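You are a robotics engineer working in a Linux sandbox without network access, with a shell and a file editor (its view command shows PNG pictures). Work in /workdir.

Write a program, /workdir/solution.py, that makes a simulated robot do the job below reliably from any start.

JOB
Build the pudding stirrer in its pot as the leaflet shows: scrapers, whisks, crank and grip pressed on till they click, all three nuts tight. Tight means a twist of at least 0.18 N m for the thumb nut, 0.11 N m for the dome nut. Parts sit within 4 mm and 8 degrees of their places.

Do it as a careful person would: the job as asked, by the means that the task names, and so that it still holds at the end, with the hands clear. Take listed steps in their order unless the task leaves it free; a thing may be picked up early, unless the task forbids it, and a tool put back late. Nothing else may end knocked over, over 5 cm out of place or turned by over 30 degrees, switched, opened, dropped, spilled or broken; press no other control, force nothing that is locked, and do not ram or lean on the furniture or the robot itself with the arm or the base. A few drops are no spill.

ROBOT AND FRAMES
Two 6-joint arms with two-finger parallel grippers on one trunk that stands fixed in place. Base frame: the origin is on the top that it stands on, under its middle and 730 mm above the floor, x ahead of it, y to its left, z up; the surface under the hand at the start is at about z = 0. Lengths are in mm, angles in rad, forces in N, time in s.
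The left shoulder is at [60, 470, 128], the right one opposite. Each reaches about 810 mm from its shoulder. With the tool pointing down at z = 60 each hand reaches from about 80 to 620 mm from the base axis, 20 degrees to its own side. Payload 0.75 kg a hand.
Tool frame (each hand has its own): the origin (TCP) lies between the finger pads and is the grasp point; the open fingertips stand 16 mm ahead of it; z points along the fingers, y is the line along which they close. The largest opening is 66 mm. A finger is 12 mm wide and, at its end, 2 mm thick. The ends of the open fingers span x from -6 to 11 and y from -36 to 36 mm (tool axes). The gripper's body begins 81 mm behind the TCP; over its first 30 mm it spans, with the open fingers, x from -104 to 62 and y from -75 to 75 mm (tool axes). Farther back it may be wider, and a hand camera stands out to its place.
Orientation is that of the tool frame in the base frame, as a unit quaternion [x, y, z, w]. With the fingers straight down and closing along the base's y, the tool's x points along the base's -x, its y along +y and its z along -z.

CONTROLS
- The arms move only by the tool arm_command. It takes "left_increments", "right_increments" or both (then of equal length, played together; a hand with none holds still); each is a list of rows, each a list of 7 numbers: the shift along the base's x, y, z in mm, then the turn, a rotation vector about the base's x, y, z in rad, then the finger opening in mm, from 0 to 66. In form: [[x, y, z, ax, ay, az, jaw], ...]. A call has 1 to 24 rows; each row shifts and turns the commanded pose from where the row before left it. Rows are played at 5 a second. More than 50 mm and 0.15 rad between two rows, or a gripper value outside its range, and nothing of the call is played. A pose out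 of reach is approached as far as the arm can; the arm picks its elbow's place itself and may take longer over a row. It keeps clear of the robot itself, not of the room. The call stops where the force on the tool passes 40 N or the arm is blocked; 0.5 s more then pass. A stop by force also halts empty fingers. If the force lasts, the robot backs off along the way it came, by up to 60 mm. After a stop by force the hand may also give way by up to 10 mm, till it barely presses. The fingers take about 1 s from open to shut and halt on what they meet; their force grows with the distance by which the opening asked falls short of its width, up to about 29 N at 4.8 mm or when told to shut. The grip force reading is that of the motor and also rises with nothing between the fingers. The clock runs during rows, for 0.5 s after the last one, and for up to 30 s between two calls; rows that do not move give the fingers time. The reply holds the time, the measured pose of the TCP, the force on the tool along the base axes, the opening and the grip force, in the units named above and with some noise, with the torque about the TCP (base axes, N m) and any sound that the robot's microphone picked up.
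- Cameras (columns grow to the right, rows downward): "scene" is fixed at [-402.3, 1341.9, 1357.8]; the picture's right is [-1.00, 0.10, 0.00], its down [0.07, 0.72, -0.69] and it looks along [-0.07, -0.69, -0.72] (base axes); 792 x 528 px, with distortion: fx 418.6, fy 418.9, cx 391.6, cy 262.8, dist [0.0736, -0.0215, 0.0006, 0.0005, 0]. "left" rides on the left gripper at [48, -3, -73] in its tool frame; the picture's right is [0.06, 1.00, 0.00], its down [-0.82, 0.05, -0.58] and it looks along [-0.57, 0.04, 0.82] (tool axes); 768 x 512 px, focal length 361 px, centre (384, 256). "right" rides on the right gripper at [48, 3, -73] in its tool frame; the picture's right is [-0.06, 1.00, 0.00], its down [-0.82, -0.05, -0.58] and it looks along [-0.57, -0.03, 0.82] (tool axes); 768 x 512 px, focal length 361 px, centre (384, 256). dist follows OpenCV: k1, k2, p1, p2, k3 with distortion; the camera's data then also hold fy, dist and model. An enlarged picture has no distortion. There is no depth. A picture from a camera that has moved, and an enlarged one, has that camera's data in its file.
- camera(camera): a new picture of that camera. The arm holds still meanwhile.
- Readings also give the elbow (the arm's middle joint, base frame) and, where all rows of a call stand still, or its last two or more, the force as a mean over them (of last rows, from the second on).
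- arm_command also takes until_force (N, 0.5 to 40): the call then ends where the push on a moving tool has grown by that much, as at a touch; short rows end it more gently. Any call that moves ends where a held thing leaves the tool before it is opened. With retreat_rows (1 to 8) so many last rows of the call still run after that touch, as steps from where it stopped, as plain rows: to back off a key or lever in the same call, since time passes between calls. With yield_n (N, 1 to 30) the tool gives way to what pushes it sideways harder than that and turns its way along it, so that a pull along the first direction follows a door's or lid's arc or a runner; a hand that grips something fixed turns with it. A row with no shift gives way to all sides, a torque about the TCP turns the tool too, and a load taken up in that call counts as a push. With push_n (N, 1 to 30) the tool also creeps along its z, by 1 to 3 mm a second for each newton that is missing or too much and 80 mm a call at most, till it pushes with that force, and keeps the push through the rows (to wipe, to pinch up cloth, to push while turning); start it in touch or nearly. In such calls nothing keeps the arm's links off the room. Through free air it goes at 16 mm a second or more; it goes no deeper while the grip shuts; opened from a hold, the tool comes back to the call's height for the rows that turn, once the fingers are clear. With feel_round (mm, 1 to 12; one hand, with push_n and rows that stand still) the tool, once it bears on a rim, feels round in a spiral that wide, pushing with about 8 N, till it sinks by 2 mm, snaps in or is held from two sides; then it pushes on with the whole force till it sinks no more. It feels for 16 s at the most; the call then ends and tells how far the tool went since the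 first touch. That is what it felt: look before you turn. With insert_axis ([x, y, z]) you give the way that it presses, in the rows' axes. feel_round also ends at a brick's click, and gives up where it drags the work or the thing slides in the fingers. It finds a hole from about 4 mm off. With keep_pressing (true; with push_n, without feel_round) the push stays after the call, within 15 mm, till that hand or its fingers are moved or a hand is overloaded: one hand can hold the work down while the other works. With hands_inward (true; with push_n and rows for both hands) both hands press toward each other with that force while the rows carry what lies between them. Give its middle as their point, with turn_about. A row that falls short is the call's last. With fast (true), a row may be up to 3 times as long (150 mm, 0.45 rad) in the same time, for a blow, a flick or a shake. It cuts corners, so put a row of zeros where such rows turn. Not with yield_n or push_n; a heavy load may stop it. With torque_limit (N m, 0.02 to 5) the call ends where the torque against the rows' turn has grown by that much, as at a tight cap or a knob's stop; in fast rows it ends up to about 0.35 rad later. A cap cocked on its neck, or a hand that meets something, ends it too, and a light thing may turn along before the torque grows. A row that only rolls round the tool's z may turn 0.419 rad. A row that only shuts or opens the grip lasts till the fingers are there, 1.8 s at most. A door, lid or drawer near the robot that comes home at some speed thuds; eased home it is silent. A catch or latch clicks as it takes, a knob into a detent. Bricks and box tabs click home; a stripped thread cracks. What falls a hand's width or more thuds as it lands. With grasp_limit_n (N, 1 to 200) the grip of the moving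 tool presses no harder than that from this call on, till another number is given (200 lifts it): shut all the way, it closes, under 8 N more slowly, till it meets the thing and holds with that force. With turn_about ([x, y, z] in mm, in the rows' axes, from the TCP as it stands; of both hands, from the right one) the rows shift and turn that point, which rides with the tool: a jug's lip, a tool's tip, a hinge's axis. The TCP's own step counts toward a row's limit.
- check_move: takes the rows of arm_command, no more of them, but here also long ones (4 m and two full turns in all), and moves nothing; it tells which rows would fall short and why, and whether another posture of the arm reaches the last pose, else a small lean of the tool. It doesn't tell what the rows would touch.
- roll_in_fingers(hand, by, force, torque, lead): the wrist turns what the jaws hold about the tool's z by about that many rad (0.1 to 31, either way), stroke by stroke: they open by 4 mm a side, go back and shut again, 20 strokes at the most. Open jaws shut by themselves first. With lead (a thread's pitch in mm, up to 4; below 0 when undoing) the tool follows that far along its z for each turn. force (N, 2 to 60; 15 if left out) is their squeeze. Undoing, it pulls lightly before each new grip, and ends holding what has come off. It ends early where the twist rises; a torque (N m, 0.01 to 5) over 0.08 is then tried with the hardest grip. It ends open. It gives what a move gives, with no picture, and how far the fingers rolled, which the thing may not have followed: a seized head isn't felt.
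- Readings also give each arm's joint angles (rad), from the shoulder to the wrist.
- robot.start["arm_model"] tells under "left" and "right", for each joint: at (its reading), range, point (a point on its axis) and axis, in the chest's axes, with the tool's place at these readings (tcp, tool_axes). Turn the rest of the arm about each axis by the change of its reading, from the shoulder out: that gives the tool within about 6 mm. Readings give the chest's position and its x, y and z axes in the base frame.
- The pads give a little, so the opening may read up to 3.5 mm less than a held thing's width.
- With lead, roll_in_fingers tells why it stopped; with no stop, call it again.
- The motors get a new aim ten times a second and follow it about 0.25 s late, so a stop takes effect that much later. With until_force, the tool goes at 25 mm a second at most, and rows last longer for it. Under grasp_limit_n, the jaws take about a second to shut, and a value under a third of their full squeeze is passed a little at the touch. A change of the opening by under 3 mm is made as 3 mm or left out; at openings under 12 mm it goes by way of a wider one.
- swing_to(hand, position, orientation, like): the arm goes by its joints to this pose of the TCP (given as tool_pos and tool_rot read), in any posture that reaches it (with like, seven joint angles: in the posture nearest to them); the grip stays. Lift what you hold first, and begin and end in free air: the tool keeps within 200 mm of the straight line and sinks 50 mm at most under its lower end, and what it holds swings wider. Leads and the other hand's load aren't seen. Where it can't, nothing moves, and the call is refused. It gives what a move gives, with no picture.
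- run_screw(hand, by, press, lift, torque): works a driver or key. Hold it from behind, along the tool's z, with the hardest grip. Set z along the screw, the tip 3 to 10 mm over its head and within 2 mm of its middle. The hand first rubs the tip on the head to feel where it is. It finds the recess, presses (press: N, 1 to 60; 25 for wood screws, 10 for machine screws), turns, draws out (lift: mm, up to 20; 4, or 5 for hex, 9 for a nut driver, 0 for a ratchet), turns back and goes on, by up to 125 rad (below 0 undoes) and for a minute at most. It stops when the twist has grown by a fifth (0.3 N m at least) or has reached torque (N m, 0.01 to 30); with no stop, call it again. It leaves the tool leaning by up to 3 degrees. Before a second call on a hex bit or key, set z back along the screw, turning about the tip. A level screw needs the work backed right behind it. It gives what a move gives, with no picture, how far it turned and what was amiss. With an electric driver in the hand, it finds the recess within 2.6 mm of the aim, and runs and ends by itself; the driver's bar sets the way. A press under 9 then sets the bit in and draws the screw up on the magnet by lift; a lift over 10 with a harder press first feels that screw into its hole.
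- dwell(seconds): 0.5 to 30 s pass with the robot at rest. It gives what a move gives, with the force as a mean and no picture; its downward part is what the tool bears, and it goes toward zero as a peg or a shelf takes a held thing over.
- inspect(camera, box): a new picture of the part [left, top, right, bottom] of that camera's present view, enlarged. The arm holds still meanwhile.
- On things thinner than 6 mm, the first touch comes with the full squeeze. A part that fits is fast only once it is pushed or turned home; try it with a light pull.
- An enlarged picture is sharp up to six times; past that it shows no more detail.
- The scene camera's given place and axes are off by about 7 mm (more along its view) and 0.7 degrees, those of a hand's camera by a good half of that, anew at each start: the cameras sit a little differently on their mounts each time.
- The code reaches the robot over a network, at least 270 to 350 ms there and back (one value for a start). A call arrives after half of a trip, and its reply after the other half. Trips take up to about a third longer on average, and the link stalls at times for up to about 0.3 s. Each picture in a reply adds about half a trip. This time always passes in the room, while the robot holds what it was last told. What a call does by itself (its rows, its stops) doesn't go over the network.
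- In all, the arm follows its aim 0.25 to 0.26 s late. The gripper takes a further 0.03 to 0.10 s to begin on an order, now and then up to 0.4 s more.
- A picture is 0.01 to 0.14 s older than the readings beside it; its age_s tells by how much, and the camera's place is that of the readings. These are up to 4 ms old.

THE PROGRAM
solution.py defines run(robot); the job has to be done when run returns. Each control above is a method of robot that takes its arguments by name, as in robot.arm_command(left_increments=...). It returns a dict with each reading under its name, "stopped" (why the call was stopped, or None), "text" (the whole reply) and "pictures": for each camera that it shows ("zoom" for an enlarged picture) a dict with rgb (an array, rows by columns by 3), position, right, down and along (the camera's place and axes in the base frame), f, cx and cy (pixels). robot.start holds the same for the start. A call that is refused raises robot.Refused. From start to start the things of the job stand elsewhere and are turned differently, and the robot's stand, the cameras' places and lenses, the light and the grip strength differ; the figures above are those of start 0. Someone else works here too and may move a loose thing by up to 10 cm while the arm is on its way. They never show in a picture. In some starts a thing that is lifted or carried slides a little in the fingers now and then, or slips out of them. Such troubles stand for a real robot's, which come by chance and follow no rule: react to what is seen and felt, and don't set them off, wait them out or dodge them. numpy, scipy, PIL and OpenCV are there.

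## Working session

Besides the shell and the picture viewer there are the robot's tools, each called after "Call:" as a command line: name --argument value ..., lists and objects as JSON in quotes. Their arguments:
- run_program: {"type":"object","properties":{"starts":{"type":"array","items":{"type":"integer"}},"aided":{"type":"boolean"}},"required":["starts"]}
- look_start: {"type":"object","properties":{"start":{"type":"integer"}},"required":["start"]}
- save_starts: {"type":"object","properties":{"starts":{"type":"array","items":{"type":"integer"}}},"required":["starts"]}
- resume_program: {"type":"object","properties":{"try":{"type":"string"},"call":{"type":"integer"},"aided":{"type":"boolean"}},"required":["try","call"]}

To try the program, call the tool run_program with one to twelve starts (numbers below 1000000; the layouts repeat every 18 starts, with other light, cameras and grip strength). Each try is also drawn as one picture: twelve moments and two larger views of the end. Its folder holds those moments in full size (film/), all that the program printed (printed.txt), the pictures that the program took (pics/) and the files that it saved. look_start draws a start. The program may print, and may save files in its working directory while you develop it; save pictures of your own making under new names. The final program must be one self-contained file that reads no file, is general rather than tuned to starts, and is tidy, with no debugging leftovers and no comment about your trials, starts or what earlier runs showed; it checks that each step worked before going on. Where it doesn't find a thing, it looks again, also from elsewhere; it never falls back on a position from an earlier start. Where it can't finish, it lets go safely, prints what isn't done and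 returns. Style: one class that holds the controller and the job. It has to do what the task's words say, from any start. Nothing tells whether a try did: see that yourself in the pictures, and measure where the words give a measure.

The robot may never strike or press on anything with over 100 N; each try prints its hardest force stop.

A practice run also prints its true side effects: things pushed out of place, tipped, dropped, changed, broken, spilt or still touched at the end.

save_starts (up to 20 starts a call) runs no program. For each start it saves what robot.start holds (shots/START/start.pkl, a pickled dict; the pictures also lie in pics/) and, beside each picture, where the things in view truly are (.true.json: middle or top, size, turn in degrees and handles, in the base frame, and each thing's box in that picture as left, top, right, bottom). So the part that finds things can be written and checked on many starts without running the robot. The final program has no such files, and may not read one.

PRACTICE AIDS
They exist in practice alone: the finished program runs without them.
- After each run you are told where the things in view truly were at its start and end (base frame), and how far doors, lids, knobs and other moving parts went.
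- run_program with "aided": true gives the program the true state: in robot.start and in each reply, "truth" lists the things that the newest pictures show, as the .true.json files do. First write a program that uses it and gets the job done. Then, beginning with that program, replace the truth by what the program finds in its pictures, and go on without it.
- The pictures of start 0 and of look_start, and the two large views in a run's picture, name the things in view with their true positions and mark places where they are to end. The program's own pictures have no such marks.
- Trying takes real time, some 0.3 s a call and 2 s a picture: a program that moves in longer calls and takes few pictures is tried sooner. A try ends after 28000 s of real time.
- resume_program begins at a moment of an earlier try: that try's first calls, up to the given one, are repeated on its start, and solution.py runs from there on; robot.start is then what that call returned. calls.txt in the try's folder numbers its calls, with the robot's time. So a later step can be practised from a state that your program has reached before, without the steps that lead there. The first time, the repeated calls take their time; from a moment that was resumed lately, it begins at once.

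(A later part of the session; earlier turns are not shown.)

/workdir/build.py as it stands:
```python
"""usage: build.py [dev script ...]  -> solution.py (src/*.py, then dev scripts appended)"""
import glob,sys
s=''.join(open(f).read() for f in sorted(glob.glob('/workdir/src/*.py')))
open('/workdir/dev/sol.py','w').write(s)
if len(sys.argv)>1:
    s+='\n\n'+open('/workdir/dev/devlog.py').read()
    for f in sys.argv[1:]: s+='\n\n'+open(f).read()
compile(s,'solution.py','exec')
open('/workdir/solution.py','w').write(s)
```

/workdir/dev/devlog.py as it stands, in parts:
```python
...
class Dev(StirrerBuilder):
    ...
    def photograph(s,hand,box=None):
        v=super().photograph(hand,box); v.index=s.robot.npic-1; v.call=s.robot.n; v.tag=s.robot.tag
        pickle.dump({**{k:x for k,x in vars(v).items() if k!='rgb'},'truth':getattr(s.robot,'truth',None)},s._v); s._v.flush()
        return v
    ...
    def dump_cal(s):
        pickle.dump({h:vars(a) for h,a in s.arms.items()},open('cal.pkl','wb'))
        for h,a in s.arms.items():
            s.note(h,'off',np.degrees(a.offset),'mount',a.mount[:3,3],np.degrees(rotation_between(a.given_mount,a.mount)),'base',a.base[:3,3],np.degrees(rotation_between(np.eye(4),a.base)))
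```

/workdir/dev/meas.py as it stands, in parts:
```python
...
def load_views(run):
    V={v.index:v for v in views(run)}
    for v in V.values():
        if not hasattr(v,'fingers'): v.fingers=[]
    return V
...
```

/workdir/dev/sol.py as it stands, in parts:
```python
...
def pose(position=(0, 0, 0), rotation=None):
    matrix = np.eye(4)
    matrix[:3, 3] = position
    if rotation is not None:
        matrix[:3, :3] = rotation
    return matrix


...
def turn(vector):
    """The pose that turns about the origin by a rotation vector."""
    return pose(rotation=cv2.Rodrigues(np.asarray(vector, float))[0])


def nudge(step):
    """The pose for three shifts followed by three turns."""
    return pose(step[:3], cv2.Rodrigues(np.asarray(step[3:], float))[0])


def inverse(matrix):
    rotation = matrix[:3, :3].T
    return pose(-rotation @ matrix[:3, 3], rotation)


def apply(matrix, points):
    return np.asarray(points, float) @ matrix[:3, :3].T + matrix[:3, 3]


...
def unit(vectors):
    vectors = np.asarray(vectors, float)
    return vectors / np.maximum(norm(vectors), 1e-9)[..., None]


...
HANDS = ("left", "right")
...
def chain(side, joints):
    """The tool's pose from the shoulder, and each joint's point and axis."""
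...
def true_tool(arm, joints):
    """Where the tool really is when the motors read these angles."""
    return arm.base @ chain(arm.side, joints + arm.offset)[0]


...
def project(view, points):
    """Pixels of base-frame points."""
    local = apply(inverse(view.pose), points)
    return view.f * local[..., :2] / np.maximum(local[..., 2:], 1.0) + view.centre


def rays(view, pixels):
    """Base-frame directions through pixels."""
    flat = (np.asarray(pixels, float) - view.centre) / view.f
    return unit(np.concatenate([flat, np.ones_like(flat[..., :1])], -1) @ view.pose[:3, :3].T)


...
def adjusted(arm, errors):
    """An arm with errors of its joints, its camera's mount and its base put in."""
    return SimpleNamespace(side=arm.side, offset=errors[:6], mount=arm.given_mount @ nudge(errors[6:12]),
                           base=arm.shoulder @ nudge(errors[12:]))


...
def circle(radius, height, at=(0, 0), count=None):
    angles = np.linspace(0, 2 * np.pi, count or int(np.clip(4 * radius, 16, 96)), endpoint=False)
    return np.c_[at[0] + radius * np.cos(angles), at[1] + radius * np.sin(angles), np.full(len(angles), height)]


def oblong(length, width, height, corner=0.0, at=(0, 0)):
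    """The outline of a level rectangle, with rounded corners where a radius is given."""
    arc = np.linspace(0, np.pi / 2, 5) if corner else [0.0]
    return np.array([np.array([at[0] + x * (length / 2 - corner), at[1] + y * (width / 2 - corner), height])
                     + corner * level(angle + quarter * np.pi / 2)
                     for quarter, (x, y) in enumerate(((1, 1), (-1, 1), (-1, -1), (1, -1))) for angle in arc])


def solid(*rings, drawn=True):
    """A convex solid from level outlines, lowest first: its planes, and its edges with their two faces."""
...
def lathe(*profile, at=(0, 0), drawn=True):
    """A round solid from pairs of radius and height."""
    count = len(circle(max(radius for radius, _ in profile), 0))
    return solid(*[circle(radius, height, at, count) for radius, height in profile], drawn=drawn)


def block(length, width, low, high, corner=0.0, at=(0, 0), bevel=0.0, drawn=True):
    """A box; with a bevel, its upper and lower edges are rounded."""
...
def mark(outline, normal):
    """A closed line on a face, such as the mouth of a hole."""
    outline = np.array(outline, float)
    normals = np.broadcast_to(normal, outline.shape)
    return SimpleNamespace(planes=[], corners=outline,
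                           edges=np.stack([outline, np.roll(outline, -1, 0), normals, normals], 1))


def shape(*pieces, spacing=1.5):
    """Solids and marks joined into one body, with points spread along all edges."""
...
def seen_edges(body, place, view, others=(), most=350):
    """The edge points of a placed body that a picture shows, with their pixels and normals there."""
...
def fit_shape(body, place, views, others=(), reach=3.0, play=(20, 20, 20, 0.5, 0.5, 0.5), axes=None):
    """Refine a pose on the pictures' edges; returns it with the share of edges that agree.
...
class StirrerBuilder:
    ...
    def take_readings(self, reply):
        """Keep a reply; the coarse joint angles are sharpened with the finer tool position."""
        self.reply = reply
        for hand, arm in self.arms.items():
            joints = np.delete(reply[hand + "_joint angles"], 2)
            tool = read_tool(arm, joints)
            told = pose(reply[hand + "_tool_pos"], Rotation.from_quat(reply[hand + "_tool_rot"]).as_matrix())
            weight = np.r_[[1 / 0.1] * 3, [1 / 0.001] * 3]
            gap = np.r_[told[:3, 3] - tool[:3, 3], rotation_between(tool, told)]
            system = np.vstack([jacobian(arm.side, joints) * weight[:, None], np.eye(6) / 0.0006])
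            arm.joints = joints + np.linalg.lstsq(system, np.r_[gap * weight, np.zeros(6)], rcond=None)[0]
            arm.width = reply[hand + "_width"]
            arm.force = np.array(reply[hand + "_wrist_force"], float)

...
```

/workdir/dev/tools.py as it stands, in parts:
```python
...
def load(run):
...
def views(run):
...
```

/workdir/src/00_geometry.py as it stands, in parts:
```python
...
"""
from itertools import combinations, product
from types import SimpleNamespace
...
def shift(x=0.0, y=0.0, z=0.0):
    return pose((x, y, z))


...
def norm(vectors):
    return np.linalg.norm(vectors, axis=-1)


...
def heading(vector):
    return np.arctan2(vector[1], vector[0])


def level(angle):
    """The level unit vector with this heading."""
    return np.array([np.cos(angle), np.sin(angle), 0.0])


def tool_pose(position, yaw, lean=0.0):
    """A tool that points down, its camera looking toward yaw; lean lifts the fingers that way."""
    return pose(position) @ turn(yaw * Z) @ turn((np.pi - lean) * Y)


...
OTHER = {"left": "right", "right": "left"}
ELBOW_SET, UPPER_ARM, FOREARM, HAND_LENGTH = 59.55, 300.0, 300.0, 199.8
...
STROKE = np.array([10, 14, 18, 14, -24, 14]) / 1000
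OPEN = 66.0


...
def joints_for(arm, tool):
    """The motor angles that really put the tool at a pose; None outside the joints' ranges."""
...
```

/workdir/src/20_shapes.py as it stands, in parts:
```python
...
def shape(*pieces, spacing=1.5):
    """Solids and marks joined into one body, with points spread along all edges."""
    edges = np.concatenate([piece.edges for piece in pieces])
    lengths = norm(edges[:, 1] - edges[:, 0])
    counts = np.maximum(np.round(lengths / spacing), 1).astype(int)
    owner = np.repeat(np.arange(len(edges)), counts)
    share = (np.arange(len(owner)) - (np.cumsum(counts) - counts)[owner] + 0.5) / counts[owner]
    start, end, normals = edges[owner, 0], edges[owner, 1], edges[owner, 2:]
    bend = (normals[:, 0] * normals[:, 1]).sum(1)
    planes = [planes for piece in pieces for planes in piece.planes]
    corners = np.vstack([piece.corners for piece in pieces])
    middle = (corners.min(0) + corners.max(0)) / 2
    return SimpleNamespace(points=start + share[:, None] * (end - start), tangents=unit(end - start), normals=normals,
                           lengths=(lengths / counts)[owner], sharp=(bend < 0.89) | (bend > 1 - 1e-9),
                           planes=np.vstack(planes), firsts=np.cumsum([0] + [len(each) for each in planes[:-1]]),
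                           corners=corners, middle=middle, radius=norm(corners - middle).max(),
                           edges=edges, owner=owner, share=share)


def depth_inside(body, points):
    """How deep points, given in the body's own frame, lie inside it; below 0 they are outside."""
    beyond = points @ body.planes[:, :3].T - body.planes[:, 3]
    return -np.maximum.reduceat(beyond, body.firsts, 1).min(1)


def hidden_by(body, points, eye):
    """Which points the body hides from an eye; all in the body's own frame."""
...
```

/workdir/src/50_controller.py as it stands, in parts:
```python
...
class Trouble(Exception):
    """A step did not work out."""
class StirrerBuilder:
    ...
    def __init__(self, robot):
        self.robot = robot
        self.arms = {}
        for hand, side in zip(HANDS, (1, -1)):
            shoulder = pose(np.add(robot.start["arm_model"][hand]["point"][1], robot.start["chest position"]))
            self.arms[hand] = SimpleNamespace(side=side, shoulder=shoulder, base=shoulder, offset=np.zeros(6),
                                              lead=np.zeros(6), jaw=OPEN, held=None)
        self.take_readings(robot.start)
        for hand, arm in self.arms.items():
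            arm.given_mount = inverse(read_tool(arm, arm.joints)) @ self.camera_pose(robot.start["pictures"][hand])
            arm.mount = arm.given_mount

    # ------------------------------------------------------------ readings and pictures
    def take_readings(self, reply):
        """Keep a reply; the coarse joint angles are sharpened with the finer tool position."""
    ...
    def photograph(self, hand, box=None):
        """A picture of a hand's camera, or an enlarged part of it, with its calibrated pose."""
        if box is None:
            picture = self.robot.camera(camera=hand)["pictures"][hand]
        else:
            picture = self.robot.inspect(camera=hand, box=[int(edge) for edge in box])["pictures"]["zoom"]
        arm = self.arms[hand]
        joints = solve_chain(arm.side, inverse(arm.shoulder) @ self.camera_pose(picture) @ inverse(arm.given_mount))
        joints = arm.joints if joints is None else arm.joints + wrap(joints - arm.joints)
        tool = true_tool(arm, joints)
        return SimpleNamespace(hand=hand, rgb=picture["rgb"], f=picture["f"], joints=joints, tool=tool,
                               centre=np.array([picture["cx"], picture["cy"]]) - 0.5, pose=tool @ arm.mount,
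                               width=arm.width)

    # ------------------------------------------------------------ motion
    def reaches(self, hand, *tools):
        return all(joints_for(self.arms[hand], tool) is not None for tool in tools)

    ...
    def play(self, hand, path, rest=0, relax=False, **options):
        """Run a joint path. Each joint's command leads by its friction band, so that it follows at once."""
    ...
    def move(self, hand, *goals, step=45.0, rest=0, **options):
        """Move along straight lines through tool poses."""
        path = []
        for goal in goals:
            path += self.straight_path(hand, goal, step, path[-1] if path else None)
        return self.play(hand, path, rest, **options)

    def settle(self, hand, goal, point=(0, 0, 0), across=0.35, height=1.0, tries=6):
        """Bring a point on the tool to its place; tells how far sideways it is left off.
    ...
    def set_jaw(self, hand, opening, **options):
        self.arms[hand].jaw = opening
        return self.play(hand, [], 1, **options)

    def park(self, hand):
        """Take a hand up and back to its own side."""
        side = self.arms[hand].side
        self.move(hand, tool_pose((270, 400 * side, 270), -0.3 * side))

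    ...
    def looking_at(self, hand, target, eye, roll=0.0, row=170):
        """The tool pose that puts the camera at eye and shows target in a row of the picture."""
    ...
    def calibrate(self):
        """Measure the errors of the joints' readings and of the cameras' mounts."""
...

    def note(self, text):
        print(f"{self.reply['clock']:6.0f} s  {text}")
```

View /workdir/pics/cu/b.png

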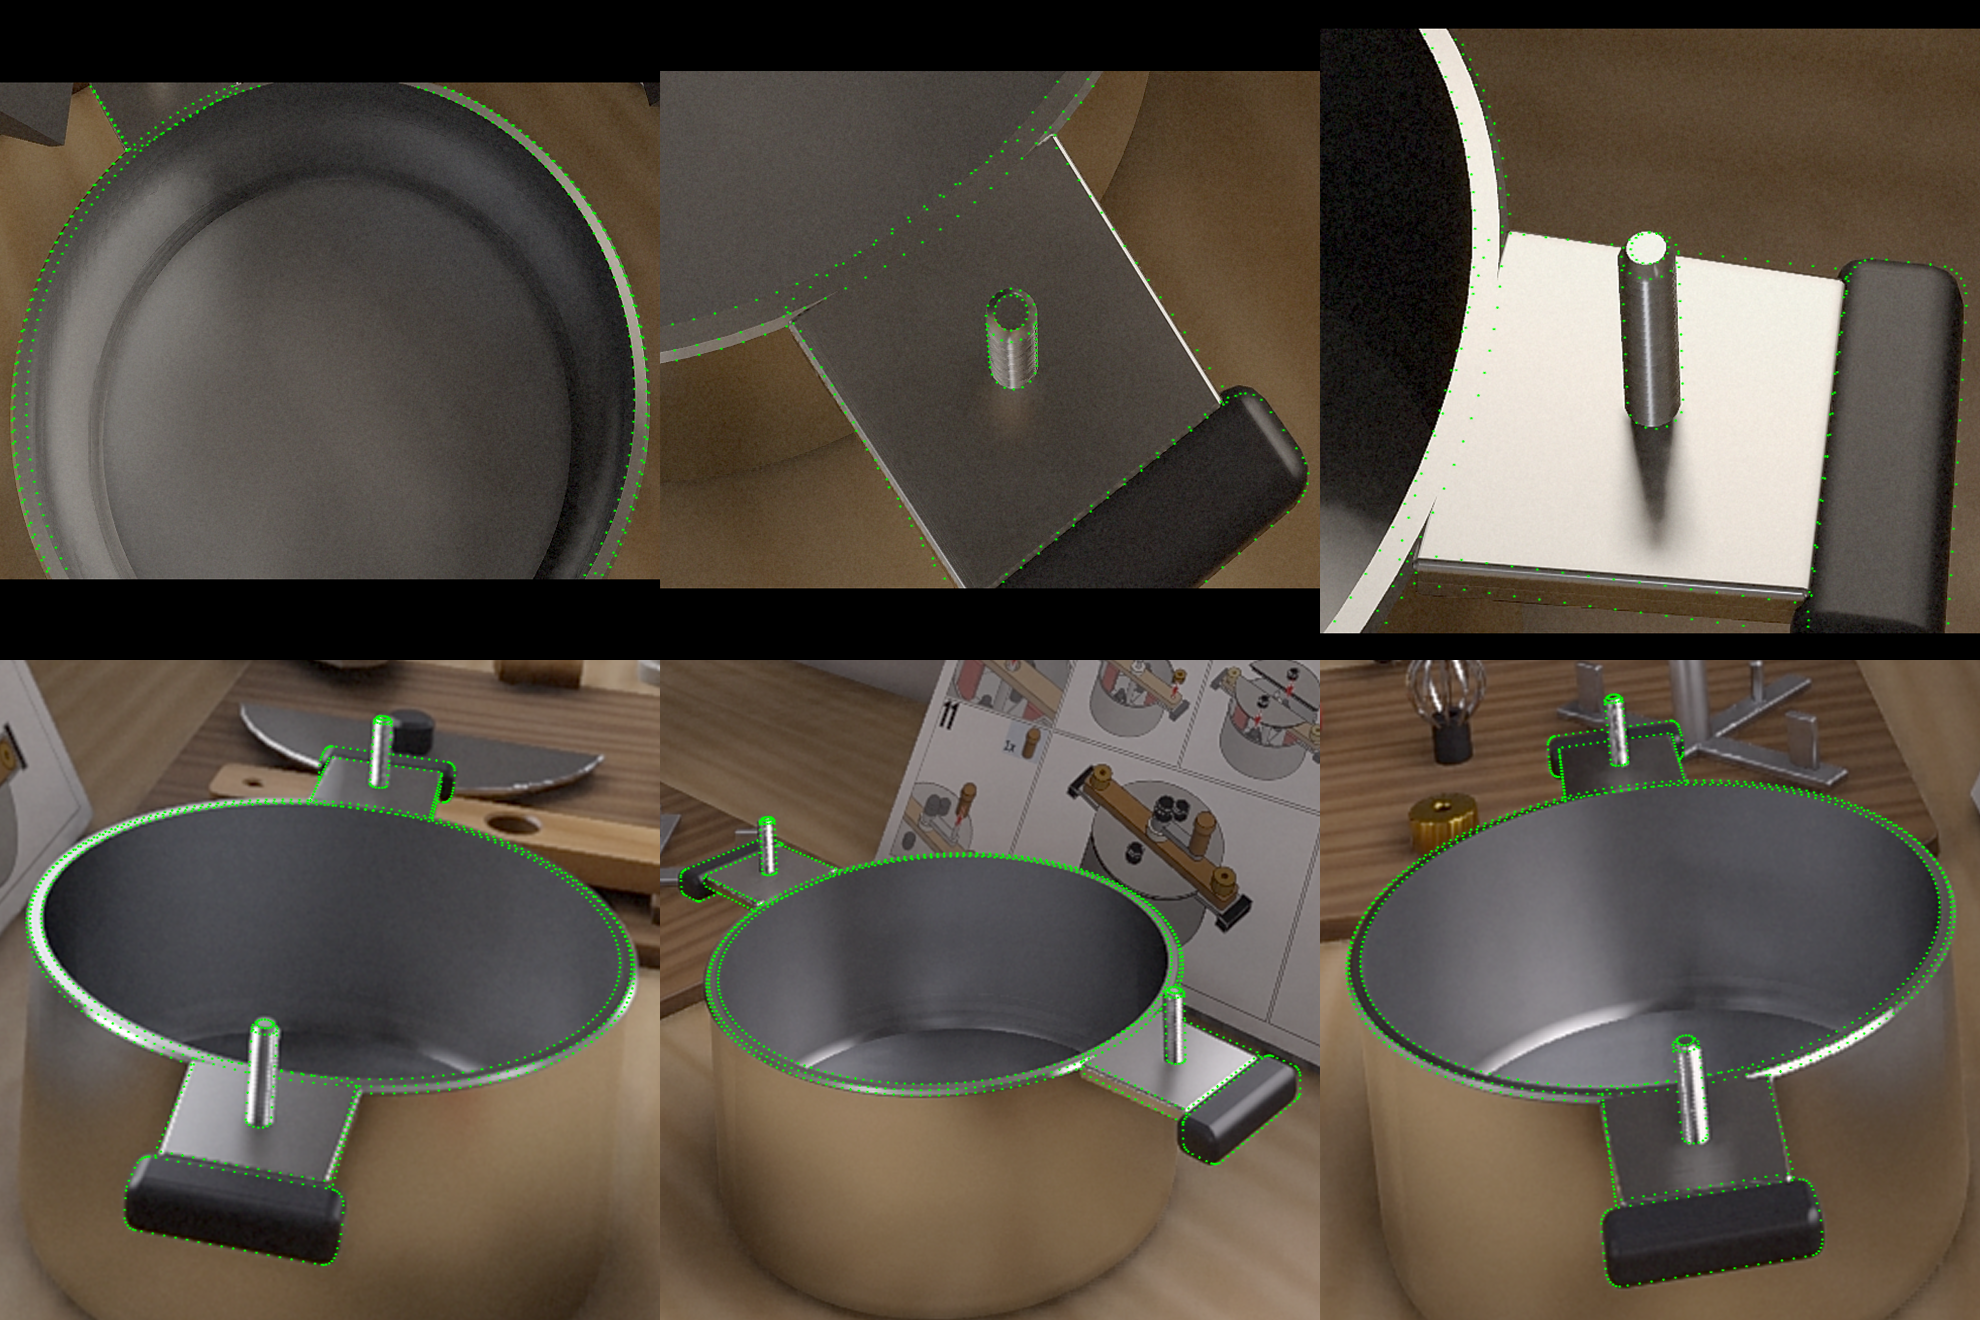

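```bash
cd /workdir && cat > src/25_parts.py <<'E'
# ---------------------------------------------------------------- the parts, each in its own frame
# The origin lies under the middle of the part's hole or axis, and z is up as it is fitted.

RIM, STUD, TANG, PIN, CRANK_PIN = 80.0, 103.5, 60.0, 46.0, 59.0
ENDS = (1, -1)


def peg(radius, low, high, at=(0, 0), chamfer=1.0):
    return lathe((radius, low), (radius, high - chamfer), (radius - chamfer, high), at=at)


def segment(radius, chord, height):
    angles = np.linspace(np.arcsin(chord / radius), np.pi - np.arcsin(chord / radius), 13)
    return np.c_[radius * np.cos(angles), radius * np.sin(angles), np.full(13, height)]


def pot_pieces():
    yield from (mark(circle(radius, height), Z) for radius, height in ((81.5, RIM), (84.6, RIM), (85.5, 78.7)))
    for first, second in zip(circle(1, 0, count=24), np.roll(circle(1, 0, count=24), -1, 0)):
        stave = np.array([82.5 * first, 84.5 * first, 84.5 * second, 82.5 * second])
        yield solid(stave, stave + 79.5 * Z, drawn=False)
    for end in ENDS:
        yield block(40, 39.5, 75.5, RIM, at=(102 * end, 0))
        yield block(13.4, 47, 68.5, 79.8, 3, (128.7 * end, 0), 2.9)
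        yield peg(3, RIM, 103, (STUD * end, 0))


def paddle_pieces():
    yield from (block(153.4, 14, 0, 5), block(14, 153.4, 0, 5), peg(4.9, 70.5, 110.3, chamfer=0.6), peg(4, 110, 122.3))
    yield lathe((7.95, 5), (7.95, 66.5), (7.2, 69), (5.5, 70.5))
    for end in ENDS:
        yield block(14, 3.8, 5, 27, at=(TANG * end, 0))
        yield peg(2.95, 5, 23.5, (0, PIN * end))


WHISK_ENDS = (lathe((8, 0), (8.45, 0.5), (8.45, 20)), peg(7.5, 48, 62, chamfer=2))
BODIES = {
    "pot": shape(*pot_pieces(), spacing=2.5),
    "paddle": shape(*paddle_pieces(), spacing=2),
    "scraper": shape(block(29.8, 13.3, 0, 24, 2), block(29.8, 13.3, 24, 54.9, 2.05, bevel=2), block(34, 1.8, 2.5, 52.5),
                     mark(oblong(15, 4.8, 0), -Z)),
    "whisk": shape(*WHISK_ENDS, mark(circle(3.5, 20), Z), mark(circle(4.3, 0), -Z)),
    "bridge": shape(block(240, 32, 0, 12, 6), mark(circle(11.1, 12), Z),
                    *[mark(circle(4.3, 12, (STUD * end, 0)), Z) for end in ENDS], spacing=2),
    "bush": shape(lathe((8.65, 0), (9.85, 1.2), (9.85, 11)), lathe((16, 11), (16, 20.6), (15.6, 21)),
                  mark(circle(5.55, 21), Z), mark(circle(5.55, 1), -Z)),
    "thumb nut": shape(lathe((13.3, 0), (13.3, 13.9)), mark(circle(3.3, 13.9), Z), mark(circle(3.3, 0), -Z)),
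    "lid": shape(solid(segment(86.1, 18.1, 5.5), segment(86.1, 18.1, 7.4)),
                 solid(segment(79.4, 20.6, 0), segment(79.4, 20.6, 5.5)),
                 lathe((8.3, 7.4), (8.3, 12), at=(0, 49)), peg(10, 12, 24.8, (0, 49), 1.2), spacing=2),
    "crank": shape(lathe((12, 0), (12, 13.3)), mark(circle(5.4, 13.3), Z), block(63, 16, 0, 7.8, 6.5, (36.5, 0), 0.8),
                   peg(4, 7.8, 33.9, (CRANK_PIN, 0), 1.2)),
    "dome nut": shape(lathe((12.8, 0), (12.8, 13), (11, 17), (7.5, 18.9), (3.5, 19.8), (0.3, 20)),
                      mark(circle(5.3, 0), -Z), mark(circle(4.3, 1), -Z)),
    "grip": shape(lathe((11, 0), (11, 27.2)), lathe((11, 27.2), (13.5, 33.5), (12, 40.8), (5.9, 43.8)),
                  mark(circle(5.3, 0), -Z)),
}


E
python3 build.py; cd dev; cat > m5.py <<'E'
from meas import *
V=load_views('../runs/011_start0'); cal=pickle.load(open('../runs/011_start0/cal.pkl','rb'))
arms={h:SimpleNamespace(**a) for h,a in cal.items()}
def vs(V,a,b): return [V[i] for i in range(a,b+1)]
def M(n,c,yaw,tilt): return pose(c)@turn(np.radians(yaw)*Z)@turn(np.radians(tilt)*X)@pose(-BODIES[n].middle)
obj=[('pot',(400.8,116,52.2),-88.2,0,vs(V,26,27)+vs(V,64,66)+vs(V,77,80)),('paddle',(432.2,388.4,71.4),-45,0,vs(V,28,32)+vs(V,40,42)),('whisk',(327.3,409,41.6),0,0,vs(V,37,42)+vs(V,28,29)),('whisk',(293.4,538.8,27.7),-5,90,vs(V,53,58)),
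('thumb nut',(327.2,329.3,17.9),0,0,vs(V,43,47)+vs(V,64,66)+vs(V,40,41)+[V[28]]),('thumb nut',(245,305.4,17.2),0,0,vs(V,59,63)+vs(V,64,66)+vs(V,51,52)),('bush',(308.7,-389.6,11.7),0,180,vs(V,81,86)+vs(V,26,27)),('dome nut',(176,-313.5,10),0,0,vs(V,92,95)+vs(V,26,27)),('grip',(374.3,-320.4,23),99,86,vs(V,96,101)+vs(V,74,76)),
('crank',(294.7,-190.5,27.2),-90.6,0,vs(V,87,91)+vs(V,77,80)+vs(V,26,27)),('scraper',(237.4,443.4,17.7),-31.6,90,vs(V,33,36)+vs(V,65,66)),('scraper',(224,252.5,7),-103,90,vs(V,48,52)+vs(V,64,66)),('bridge',(365.7,-93.1,24),-.5,0,vs(V,77,80)+[V[68],V[70]]+vs(V,26,27)),('lid',(419.85,-178.2,24),-.5,0,vs(V,67,71)+vs(V,77,80)+vs(V,90,91))]
data=[]
for n,c,yaw,t,views_ in obj:
    b=BODIES[n]; p,s=fit_shape(b,M(n,c,yaw,t),views_,reach=1.5); out=[]
    for v in views_:
        e=seen_edges(b,p,v)
        if len(e.points)<30: continue
        q,s1=fit_shape(b,p,[v],reach=1.2,play=(1,1,1,.002,.002,.002)); q,s1=fit_shape(b,q,[v],reach=.4,play=(1,1,1,.002,.002,.002))
        if s1<.4: continue
        c0=e.points.mean(0); c1=apply(q@inverse(p),c0); d=(c1-c0)@v.pose[:3,:3]
        out.append(f"{v.hand[0]}{v.index}:{d[0]:.1f},{d[1]:.1f}"); data.append((len({id(x[1]) for x in data}|{id(p)})-1,p,v.hand,v.joints,c0,rays(v,project(v,c1))@v.pose[:3,:3]))
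    print(n,round(s,2),' '.join(out))
pickle.dump(data,open('m5.pkl','wb'))
E
python3 m5.py
```

```text
pot 0.61 l26:-0.4,0.8 l27:-0.2,1.0 r64:-1.0,0.5 r65:1.1,0.2 r66:-0.2,-0.1 r77:1.0,0.4 r78:-0.1,-0.4 r79:0.5,-0.7 r80:-0.3,-1.0
paddle 0.56 l28:-0.1,-0.1 l29:-0.5,0.1 l31:-0.1,0.1 l32:0.0,-0.3 l40:0.1,0.6 l41:-0.0,0.1 l42:-0.0,-0.2
whisk 0.74 l37:0.2,0.4 l38:-0.4,-0.3 l39:0.0,-0.2 l40:-0.1,0.3 l41:-0.2,0.1 l42:-0.1,-0.4 l28:-0.2,-0.1 l29:-0.9,-0.1
whisk 0.7 l53:0.2,-0.3 l54:-0.1,0.0 l55:-0.1,-0.2 l56:0.1,-0.3 l57:-0.2,0.3 l58:-0.3,-0.1
thumb nut 0.65 l43:0.4,-0.2 l44:-0.2,-0.6 l45:0.0,0.4 l46:0.0,1.1 l47:-0.1,0.6 r64:-2.2,-0.9 r65:0.1,-1.1 r66:-0.3,-1.8 l40:-0.1,0.8 l41:0.1,0.2 l28:-0.1,-0.0
thumb nut 0.7 l59:0.5,-0.1 l60:-0.5,-0.8 l61:0.2,0.3 l62:0.3,0.5 l63:-0.2,0.4 r64:-2.0,-0.4 r65:0.5,0.0 r66:-0.6,-1.3 l51:0.2,0.8 l52:-0.5,0.3
bush 0.82 r81:0.3,0.2 r82:-0.5,-0.4 r83:-0.4,-0.1 r84:-0.5,-0.5 r85:-0.2,-0.7 r86:-0.3,-0.2 l26:-0.4,1.0 l27:-0.3,1.3
dome nut 0.73 r92:-0.0,-0.0 r93:-0.2,-0.1 r94:-0.5,-0.5 r95:-0.3,-0.9 l26:-0.6,1.1 l27:-0.6,1.1
grip 0.73 r96:0.3,0.1 r97:-0.4,0.2 r98:-0.4,0.4 r99:-0.4,-0.2 r100:0.0,0.0 r101:-0.1,0.2 r74:-0.2,0.2 r75:-0.3,-0.2 r76:-0.2,0.2
crank 0.74 r87:0.0,-0.3 r88:-0.3,-0.6 r89:-0.5,0.0 r90:-0.1,-0.1 r91:-0.3,-0.3 r77:0.2,-0.3 r78:-0.0,-0.3 r79:0.1,-0.3 r80:-0.2,-0.2 l26:-0.8,1.2 l27:-0.7,1.4
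scraper 0.56 l33:-0.1,-0.1 l34:-0.1,0.5 l35:-0.2,-0.5 l36:0.0,0.1
scraper 0.66 l48:0.3,-0.6 l49:-0.4,-0.6 l50:0.1,-0.1 l51:-0.2,0.4 l52:-0.4,0.2 r64:-2.2,0.1 r65:0.2,0.4 r66:-0.7,-0.8
bridge 0.75 r77:1.0,0.1 r78:-0.2,-0.5 r79:0.0,-0.6 r80:-0.4,-0.9 r68:-0.4,-0.3 r70:-0.0,0.1 l26:-0.5,0.9 l27:-0.6,0.9
lid 0.61 r67:-0.3,0.0 r68:-0.1,0.4 r69:-0.6,0.5 r70:-0.1,-0.0 r71:-0.1,0.1 r77:0.2,0.1 r78:0.3,0.2 r79:0.1,0.4 r80:0.0,-0.0 r90:-0.2,-0.1 r91:-0.1,0.0
```

```bash
cd /workdir/dev; cat > m6.py <<'E'
from meas import *
data=pickle.load(open('m5.pkl','rb')); cal=pickle.load(open('../runs/011_start0/cal.pkl','rb'))
arms={h:SimpleNamespace(**a) for h,a in cal.items()}
L,_=load('../runs/011_start0'); V=views('../runs/011_start0')
def dirs(v):
    # last direction of each joint before the picture, from commanded motion
    J=[np.delete(r[v.hand+'_joint angles'],2) for n,kw,r,t in L[:v.call+1] if v.hand+'_joint angles' in r]
    d=np.zeros(6)
    for a,b in zip(J[:-1],J[1:]): d=np.where(abs(b-a)>.01,np.sign(b-a),d)
    return d
DIR={tuple(v.joints):dirs(v) for v in V}
def torque(side,q):
    T,l=chain(side,q); pts=[(l[1,0]+l[2,0])/2,(l[2,0]+l[4,0])/2,apply(T,(-10,0,-120))]; m=[.8,.9,1.1]; first=[2,4,6]
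    return np.array([sum(mm*np.cross(p-l[j,0],-Z)@l[j,1] for p,mm,f in zip(pts,m,first) if j<f) for j in range(6)])/100
no=max(d[0] for d in data)+1
rows=[];y=[]
for o,p,h,q,c0,ray in data:
    a=arms[h]; ray=ray/ray[2]
    def res(cam,c): l=apply(inverse(cam),c); return (l[:2]/l[2]-ray[:2])*1000
    cam=true_tool(a,q)@a.mount; r0=res(cam,c0); k=HANDS.index(h)
    def d(f): return (f(1e-3)-r0)/1e-3
    I=np.eye(6); G={}
    G['obj']=np.zeros((2,no*3)); G['obj'][:,o*3:o*3+3]=np.stack([d(lambda e:res(cam,c0+e*x)) for x in np.eye(3)],1)*5
    Jq=np.stack([d(lambda e:res(true_tool(a,q+e*x*1e-3)@a.mount,c0)) for x in I],1)
    def per(M): Z_=np.zeros((2,2*M.shape[1])); Z_[:,k*M.shape[1]:(k+1)*M.shape[1]]=M; return Z_
    sc=np.r_[1,1,1,.002,.002,.002]
    G['off']=per(Jq*3); G['mount']=per(np.stack([d(lambda e:res(cam@nudge(e*x*sc),c0)) for x in I],1)); G['base']=per(np.stack([d(lambda e:res(a.base@nudge(e*x*sc)@inverse(a.base)@cam,c0)) for x in I],1))
    G['sag']=Jq*torque(a.side,q)*5; G['gear']=per(Jq*q*4); G['back']=Jq*DIR[tuple(q)]*2; G['ecc']=per(np.c_[Jq*np.sin(q),Jq*np.cos(q)]*4)
    T,l=chain(a.side,q+a.offset)
    G['len']=per(np.stack([d(lambda e:res(pose(e*unit(x))@cam,c0)) for x in (l[2,0]-l[1,0],l[4,0]-l[2,0])],1)*1.5)
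    rows.append(G); y.append(-r0)
y=np.concatenate(y)
for use in (['obj'],['obj','off','mount','base'],*[['obj','off','mount','base',x] for x in('sag','gear','back','ecc','len')],['obj','off','mount','base','sag','back']):
    A=np.vstack([np.hstack([G[u] for u in use]) for G in rows]); H=np.linalg.solve(A.T@A+np.eye(A.shape[1]),A.T); x=H@y
    r=y-A@x; loo=r/(1-np.einsum('ij,ji->i',A,H))
    print(use,'rms mrad %.2f loo %.2f'%(r.std(),loo.std()),x[-rows[0][use[-1]].shape[1]:] if len(use)>4 else '')
E
python3 m6.py
```

```text
['obj'] rms mrad 1.05 loo 1.29 
['obj', 'off', 'mount', 'base'] rms mrad 0.64 loo 0.89 
['obj', 'off', 'mount', 'base', 'sag'] rms mrad 0.63 loo 0.88 [ 0.    0.01 -0.03 -0.23 -0.07  0.  ]
['obj', 'off', 'mount', 'base', 'gear'] rms mrad 0.62 loo 0.90 [ 0.02  0.34 -0.11 -0.1  -0.06  0.08 -0.15  0.24  0.06  0.25 -0.06  0.07]
['obj', 'off', 'mount', 'base', 'back'] rms mrad 0.58 loo 0.85 [0.24 0.24 0.02 0.16 0.08 0.57]
['obj', 'off', 'mount', 'base', 'ecc'] rms mrad 0.59 loo 0.90 [ 0.16  0.42 -0.27 -0.15  0.19 -0.09  0.28 -0.24  0.06  0.4   0.09  0.18  0.04  0.36 -0.2   0.17 -0.31  0.   -0.1   0.23 -0.13  0.23  0.12 -0.31]
['obj', 'off', 'mount', 'base', 'len'] rms mrad 0.63 loo 0.89 [-0.08 -0.15  0.37  0.15]
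['obj', 'off', 'mount', 'base', 'sag', 'back'] rms mrad 0.57 loo 0.86 [0.23 0.29 0.02 0.13 0.08 0.55]
```

```bash
cd /workdir
python3 - <<'E'
s=open('src/00_geometry.py').read()
s=s.replace("from itertools import","from functools import lru_cache\nfrom itertools import")
open('src/00_geometry.py','w').write(s)
s=open('src/20_shapes.py').read()
s+='''def clearance(body, place, others, enough=30.0):
    """About how far a placed body keeps from other placed bodies; below 0 they overlap."""
    least = enough
    for other, there in others:
        for first, second, into in ((body, other, inverse(there) @ place), (other, body, inverse(place) @ there)):
            points = apply(into, first.hull)
            points = points[((points > second.low - least - 1) & (points < second.high + least + 1)).all(1)]
            if len(points):
                least = min(least, -depth_inside(second, points).max())
    return least


'''
s=s.replace('''    middle = (corners.min(0) + corners.max(0)) / 2
    return SimpleNamespace(points=start + share[:, None] * (end - start), tangents=unit(end - start), normals=normals,
''','''    middle, points = (corners.min(0) + corners.max(0)) / 2, start + share[:, None] * (end - start)
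    hull = points[np.unique(np.round(points / (2 * spacing)), axis=0, return_index=True)[1]]
    return SimpleNamespace(points=points, tangents=unit(end - start), normals=normals, hull=hull,
                           low=corners.min(0), high=corners.max(0),
''')
open('src/20_shapes.py','w').write(s)
s=open('src/25_parts.py').read()
s+='''BULKS = dict(BODIES, whisk=shape(*WHISK_ENDS, lathe((8.5, 17), (15, 26), (17.4, 35), (15, 44), (8.5, 52))))

# How a part is held for fitting: the height of the fingertips on it, and the headings that they may close along.
ANY_WAY = tuple(np.arange(24) * np.pi / 12)
CROSSWISE = (np.pi / 2, -np.pi / 2)
TOP_HOLDS = {"paddle": (80, ANY_WAY), "scraper": (35, CROSSWISE), "whisk": (52.5, ANY_WAY), "bridge": (1.5, CROSSWISE),
             "bush": (11.8, ANY_WAY), "thumb nut": (3, ANY_WAY), "lid": (11, ANY_WAY), "crank": (2.5, CROSSWISE),
             "dome nut": (3, ANY_WAY), "grip": (14, ANY_WAY)}

# ---------------------------------------------------------------- the gripper, in the tool's frame

TIP = np.array([4.5, 0.0, 16.0])
FINGER = ((-72, -20, 20, 7.5, 28), (-50, -28.5, 29.5, 6.9, 28), (-20, -16, 19, 3.8, 21), (0, -7, 13, 1.7, 10.5),
          (16, 0, 10, 0, 2))


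@lru_cache(maxsize=None)
def fingers(opening):
    """The two fingers and their rail."""
    pair = [solid(*[oblong(x1 - x0, y1 - y0, z, at=((x0 + x1) / 2, end * (opening + y0 + y1) / 2))
                    for z, x0, x1, y0, y1 in FINGER]) for end in ENDS]
    return shape(*pair, block(42, 152, -102, -72))


HOUSING = shape(block(70, 152, -103, -90), block(42, 20, -93, -71, at=(41, 0)), block(80, 66, -235, -100, at=(-5, 0)),
                solid(oblong(76, 56, -137, at=(-75, 0)), oblong(76, 56, -112, at=(-75, 0)), oblong(14, 56, -92, at=(-99, 0))),
                spacing=3)


'''
open('src/25_parts.py','w').write(s)
s=open('src/50_controller.py').read()
s=s.replace('''                               width=arm.width)
''','''                               fingers=[(fingers(round(each.width)), tool if each is arm else self.tool(name))
                                        for name, each in self.arms.items()])
''')
s=s.replace('''        self.take_readings(robot.start)
''','''        self.parts, self.fixtures = [], []
        self.take_readings(robot.start)
''')
s=s.replace('''                    for hand, arm in self.arms.items():
                        vars(arm).update(vars(adjusted(arm, errors[hand])))
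                    return
''','''                    for hand, arm in self.arms.items():
                        vars(arm).update(vars(adjusted(arm, errors[hand])))
                    return plane
''')
open('src/50_controller.py','w').write(s)
s=open('dev/devlog.py').read()
s=s.replace("if k!='rgb'},'truth'","if k not in('rgb','fingers')},'grips':[(round(a.width),f[1]) for a,f in zip(s.arms.values(),v.fingers)],'truth'")
open('dev/devlog.py','w').write(s)
s=open('dev/meas.py').read()
s=s.replace("if not hasattr(v,'fingers'): v.fingers=[]","v.fingers=[(fingers(w),t) for w,t in getattr(v,'grips',[])]")
open('dev/meas.py','w').write(s)
E
cat > src/55_travel.py <<'E'
    # ------------------------------------------------------------ keeping clear

    def obstacles(self, *but):
        """All that stands on the table, apart from some parts and from what the hands hold."""
        left_out = [*but, *(arm.held for arm in self.arms.values())]
        return self.fixtures + [(BULKS[part.kind], part.place) for part in self.parts
                                if not any(part is other for other in left_out)]

    def arm_bulk(self, hand, joints=None):
        """A hand's fingers, housing and forearm as placed bodies."""
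        arm = self.arms[hand]
        tool, lines = chain(arm.side, (arm.joints if joints is None else joints) + arm.offset)
        elbow, along = lines[2, 0], unit(lines[4, 0] - lines[2, 0])
        forearm = pose(elbow, np.c_[np.cross(lines[2, 1], along), lines[2, 1], along])
        return [(fingers(round(arm.width)), arm.base @ tool), (HOUSING, arm.base @ tool), (ARM_LINK, arm.base @ forearm)]

    def room(self, hand, tool, others, opening=None, enough=30.0):
        """How far a gripper at this pose keeps from other bodies."""
        opening = self.arms[hand].width if opening is None else opening
        return clearance(fingers(round(opening)), tool, others, clearance(HOUSING, tool, others, enough + 5) - 5)

    def is_free(self, hand, joints, others, margin):
        arm = self.arms[hand]
        bulk = self.arm_bulk(hand, joints)
        if arm.held:
            bulk.append((BULKS[arm.held.kind], bulk[0][1] @ arm.hold))
        return all(clearance(body, place, others, margin) >= margin for body, place in bulk)

    def travel(self, hand, goal, rest=0):
        """Swing to a pose in free air, with the shoulder lifted on the way as far as obstacles ask."""
        arm = self.arms[hand]
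        start, end = arm.joints, joints_for(arm, goal)
        if end is None:
            raise Trouble(f"the {hand} hand cannot reach {np.round(goal[:3, 3])}")
        others = self.obstacles() + self.arm_bulk(OTHER[hand])
        for lift, margin in product((0.0, 0.12, 0.25, 0.4, 0.6), (22.0,)):
            stops = [start, start - lift * np.eye(6)[1], end - lift * np.eye(6)[1], end] if lift else [start, end]
            path = np.vstack([np.linspace(a, b, int(np.abs((b - a) / JOINT_STEP).max()) + 2)[1:]
                              for a, b in zip(stops, stops[1:])])
            away = np.minimum(np.abs((path - start) / JOINT_STEP).max(1), np.abs((path - end) / JOINT_STEP).max(1))
            if all(self.is_free(hand, joints, others, min(margin, 8 * far)) for joints, far in zip(path, away) if far):
                return self.play(hand, list(path), rest)
        raise Trouble(f"the {hand} hand finds no free way to {np.round(goal[:3, 3])}")

    # ------------------------------------------------------------ looking

    def close_up(self, hand, body, place, margin=8.0):
        """An enlarged picture of a placed body from where the hand is; None if it is out of view."""
        camera = SimpleNamespace(pose=self.tool(hand) @ self.arms[hand].mount, f=FOCAL, centre=PICTURE / 2)
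        corners = apply(place, body.corners)
        pixels = project(camera, corners)
        margin *= FOCAL / norm(corners - camera.pose[:3, 3]).min()
        low, high = np.maximum(pixels.min(0) - margin, 0), np.minimum(pixels.max(0) + margin, PICTURE)
        if (high - low).min() < 10:
            return None
        size = PICTURE * np.clip(np.ceil(((high - low) / PICTURE).max() * 128), 22, 128) / 128
        corner = np.clip(np.round((low + high - size) / 2), 0, PICTURE - size)
        return self.photograph(hand, None if size[0] > 700 else (*corner, *(corner + size)))

    def viewpoints(self, hand, target, distance, count, slopes=(42, 58, 78), used=()):
        """Free poses that see a point from well spread directions, in the order to visit them."""
        arm, found = self.arms[hand], []
        for yaw, slope in product(np.arange(20) * np.pi / 10, np.radians(slopes)):
            sight = np.cos(slope) * level(yaw) - np.sin(slope) * Z
            for far in (distance, 1.3 * distance):
                tool = self.looking_at(hand, target, target - far * sight, row=115)
                joints = joints_for(arm, tool)
                if joints is not None and tool[0, 3] > 90 and tool[2, 3] > 95 and abs(joints[5]) < 2.2:
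                    found.append(SimpleNamespace(tool=tool, joints=joints, sight=sight, eye=target - far * sight))
                    break
        others, chosen, sights = self.obstacles() + self.arm_bulk(OTHER[hand]), [], list(used)
        screens = [(body, place) for body, place in others if depth_inside(body, apply(inverse(place), [target])) < -12]
        while found and len(chosen) < count:
            last = chosen[-1].joints if chosen else arm.joints
            best = max(found, key=lambda each: min([norm(each.sight - sight) for sight in sights] + [0.95])
                       - 0.004 * np.abs((each.joints - last) / JOINT_STEP).max())
            found = [each for each in found if each is not best]
            if self.is_free(hand, best.joints, others, 28.0) and not any(
                    hidden_by(body, apply(inverse(place), [target]), apply(inverse(place), best.eye))[0]
                    for body, place in screens):
                chosen.append(best)
                sights.append(best.sight)
        return [each.tool for each in chosen]

    def look_at(self, hand, body, place, count=3, margin=10.0, target=None, **options):
        """Enlarged pictures of a placed body from several sides."""
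        target = apply(place, body.middle) if target is None else target
        views = []
        for tool in self.viewpoints(hand, target, max(215.0, 2.5 * body.radius), count, **options):
            self.travel(hand, tool, rest=2)
            views.append(self.close_up(hand, body, place, margin))
        return [view for view in views if view]

    def nearest_hand(self, point):
        return min(HANDS, key=lambda hand: norm(point - self.arms[hand].base[:3, 3]))

E
python3 - <<'E'
s=open('/workdir/src/00_geometry.py').read()
s=s.replace("OPEN = 66.0\n","JOINT_STEP = np.array([0.08, 0.07, 0.09, 0.14, 0.14, 0.14])\nOPEN = 66.0\nPICTURE, FOCAL = np.array([768, 512]), 361.4\n")
open('/workdir/src/00_geometry.py','w').write(s)
s=open('/workdir/src/25_parts.py').read()
s=s.rstrip('\n')+"\nARM_LINK = shape(block(70, 80, -30, FOREARM), spacing=8)\n\n\n"
open('/workdir/src/25_parts.py','w').write(s)
s=open('/workdir/src/50_controller.py').read()
a=s.index("    def note(self")
open('/workdir/src/90_job.py','w').write(s[a:])
open('/workdir/src/50_controller.py','w').write(s[:a])
E
cat >> dev/devlog.py <<'E'
NAMES={'stirring pot':'pot','stirrer paddle':'paddle','half lid':'lid','wooden bridge':'bridge','shaft bush':'bush','pot scraper':'scraper','whisk cage':'whisk','thumb nut':'thumb nut','stirrer crank':'crank','dome nut':'dome nut','wooden grip':'grip'}
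def true_guesses(t):
    k=NAMES[t['name']]; b=BODIES[k]
    return [pose(t['centre'])@turn(np.radians(t['yaw'])*Z)@turn(np.radians(t['tilt']*sg)*X)@pose(-b.middle) for sg in ((1,-1) if 3<t['tilt']<177 else (1,))]
def true_world(b,plane):
    T=b.robot.start['truth']
    for t in T:
        if t['name'] in NAMES: b.parts.append(SimpleNamespace(kind=NAMES[t['name']],place=true_guesses(t)[0],guesses=true_guesses(t)))
    y0=[t for t in T if t['name']=='stirrer paddle'][0]['centre'][1]-275
    b.fixtures=[(shape(block(2000,3000,-50,0),spacing=100),pose()),(shape(block(260,310,0,10),spacing=3),shift(363,y0+295)),(shape(block(280,310,0,10),spacing=3),shift(363,y0-305)),
      (shape(block(440,330,0,30),spacing=5),plane)]+[(shape(lathe((100,0),(100,25)),lathe((65,0),(65,150)),spacing=5),shift(*a.base[:2,3])) for a in b.arms.values()]
def part_of(b,kind,k=0): return [p for p in b.parts if p.kind==kind][k]
def dlocate(b,part,hand=None,count=3,reach=5,**kw):
    body=BODIES[part.kind]; hand=hand or b.nearest_hand(part.place[:3,3])
    V=b.look_at(hand,body,part.place,count,**kw)
    G=getattr(part,'guesses',None) or [part.place]; part.guesses=None
    others=[(BODIES[p.kind],p.place) for p in b.parts if p is not part and norm(p.place[:2,3]-part.place[:2,3])<130]
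    R=[fit_shape(body,g,V,others,reach=reach) for g in G]
    part.place,sc=max(R,key=lambda r:r[1])
    b.note('locate',part.kind,[v.index for v in V],apply(part.place,body.middle),part.place[:3,2],'yaw %.1f'%np.degrees(heading(part.place[:3,0])),'score',np.array([r[1] for r in R]))
    return V
def say(b,hand,*t):
    r=b.reply; b.note(*t,'tcp',b.tool(hand)[:3,3],'F',b.arms[hand].force,'w',r[hand+'_width'],'gf',r[hand+'_gripper_force'],'stop',r['stopped'],[l for l in r['text'].split('\n') if not l.startswith(('left_','right_','clock','chest','truth'))][:4])
E
cat > dev/r1.py <<'E'
def top_holds(kind):
    h,ways=TOP_HOLDS[kind]; at=(0,49) if kind=='lid' else (0,0)
    return [tool_pose((*at,h),w-np.pi/2)@pose(-TIP) for w in ways]
def run(robot):
    b=Dev(robot); plane=b.calibrate(); b.dump_cal(); true_world(b,plane)
    try:
        pot=part_of(b,'pot'); dlocate(b,pot)
        # finger pads: shut on the flange of an upright bush at several depths
        bush=part_of(b,'bush'); dlocate(b,bush); h='right'
        g=min((bush.place@t for t in top_holds('bush') if b.reaches(h,bush.place@t)),key=lambda t:abs(joints_for(b.arms[h],t)[5]))
        b.travel(h,shift(z=50)@g)
        for dz in (6,0,-5,-9):
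            b.set_jaw(h,56); b.settle(h,shift(z=dz)@g,across=.8); b.set_jaw(h,0); b.take_readings(b.robot.dwell(seconds=.5)); say(b,h,'bush',dz,(inverse(g)@b.tool(h))[:3,3]); b.close_up(h,BODIES['bush'],bush.place)
        b.set_jaw(h,66); b.move(h,shift(z=60)@g); b.park(h)
        # drag the pot
        h=b.nearest_hand(pot.place[:3,3]); c=pot.place[:3,3]
        opts=[tool_pose(c+(-83,0,62),y)@pose(-TIP) for y in(np.pi/2,-np.pi/2)]
        g=min((t for t in opts if b.reaches(h,t)),key=lambda t:abs(joints_for(b.arms[h],t)[5]))
        b.arms[h].jaw=30; b.travel(h,shift(z=50)@g); b.settle(h,g,across=1); b.set_jaw(h,0); say(b,h,'rim')
        hold=inverse(b.tool(h))@pot.place
        for i in range(1,5):
            b.move(h,shift(x=-(c[0]-220)*i/4,y=-c[1]*i/4)@g,step=6); say(b,h,'drag')
        pot.place=b.tool(h)@hold; b.note(pot.place[:3,3])
        b.set_jaw(h,30); b.move(h,shift(z=60)@b.tool(h)); b.arms[h].jaw=66; dlocate(b,pot)
    except Exception: b.note(traceback.format_exc())
E
python3 build.py dev/r1.py
```

```text
(no output)
```

Call:
run_program --starts '[3]' --aided true

```text
start 3: the program ran to its end; ended at 240 s after 114 calls; force stops 0; side effects: none; picture: runs/013_start3/film.png
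truly, at the start (base frame, mm): stirring pot middle [365.0, -35.0, 52.0], turned -90.0 degrees; stirrer paddle middle [435.0, 240.0, 71.0], turned -45.0 degrees; half lid middle [420.0, -324.0, 22.0], turned 0.0 degrees; half lid middle [420.0, -422.0, 22.0], turned 0.0 degrees; wooden bridge middle [365.0, -240.0, 24.0], turned 0.0 degrees; shaft bush middle [335.0, -528.0, 11.0], turned -107.0 degrees; pot scraper middle [493.0, 58.0, 7.0], turned 112.0 degrees; whisk cage middle [330.0, 260.0, 41.0], turned -90.0 degrees; thumb nut middle [330.0, 180.0, 17.0], turned -90.0 degrees; pot scraper middle [342.0, 400.0, 14.0], turned 167.0 degrees; whisk cage middle [175.0, 172.0, 17.0], turned -147.0 degrees; thumb nut middle [313.0, 438.0, 7.0], turned -9.0 degrees; stirrer crank middle [295.0, -338.0, 27.0], turned -90.0 degrees; dome nut middle [253.0, -287.0, 20.0], turned 145.0 degrees; wooden grip middle [420.0, -490.0, 18.0], turned -46.0 degrees; paddle board middle [365.0, 260.0, 5.0], turned -90.0 degrees
truly, at the end (base frame, mm): stirring pot middle [212.0, 3.0, 52.0], turned -89.0 degrees; stirrer paddle middle [435.0, 240.0, 71.0], turned -45.0 degrees; half lid middle [420.0, -324.0, 22.0], turned 0.0 degrees; half lid middle [420.0, -422.0, 22.0], turned 0.0 degrees; wooden bridge middle [365.0, -240.0, 24.0], turned 0.0 degrees; pot scraper middle [493.0, 58.0, 7.0], turned 112.0 degrees; whisk cage middle [330.0, 260.0, 41.0], turned -90.0 degrees; thumb nut middle [330.0, 180.0, 17.0], turned -90.0 degrees; pot scraper middle [342.0, 400.0, 14.0], turned 167.0 degrees; whisk cage middle [175.0, 172.0, 17.0], turned -147.0 degrees; thumb nut middle [313.0, 438.0, 7.0], turned -9.0 degrees; paddle board middle [365.0, 260.0, 5.0], turned -90.0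 degrees; bridge board middle [365.0, -340.0, 9.0], turned -90.0 degrees
```

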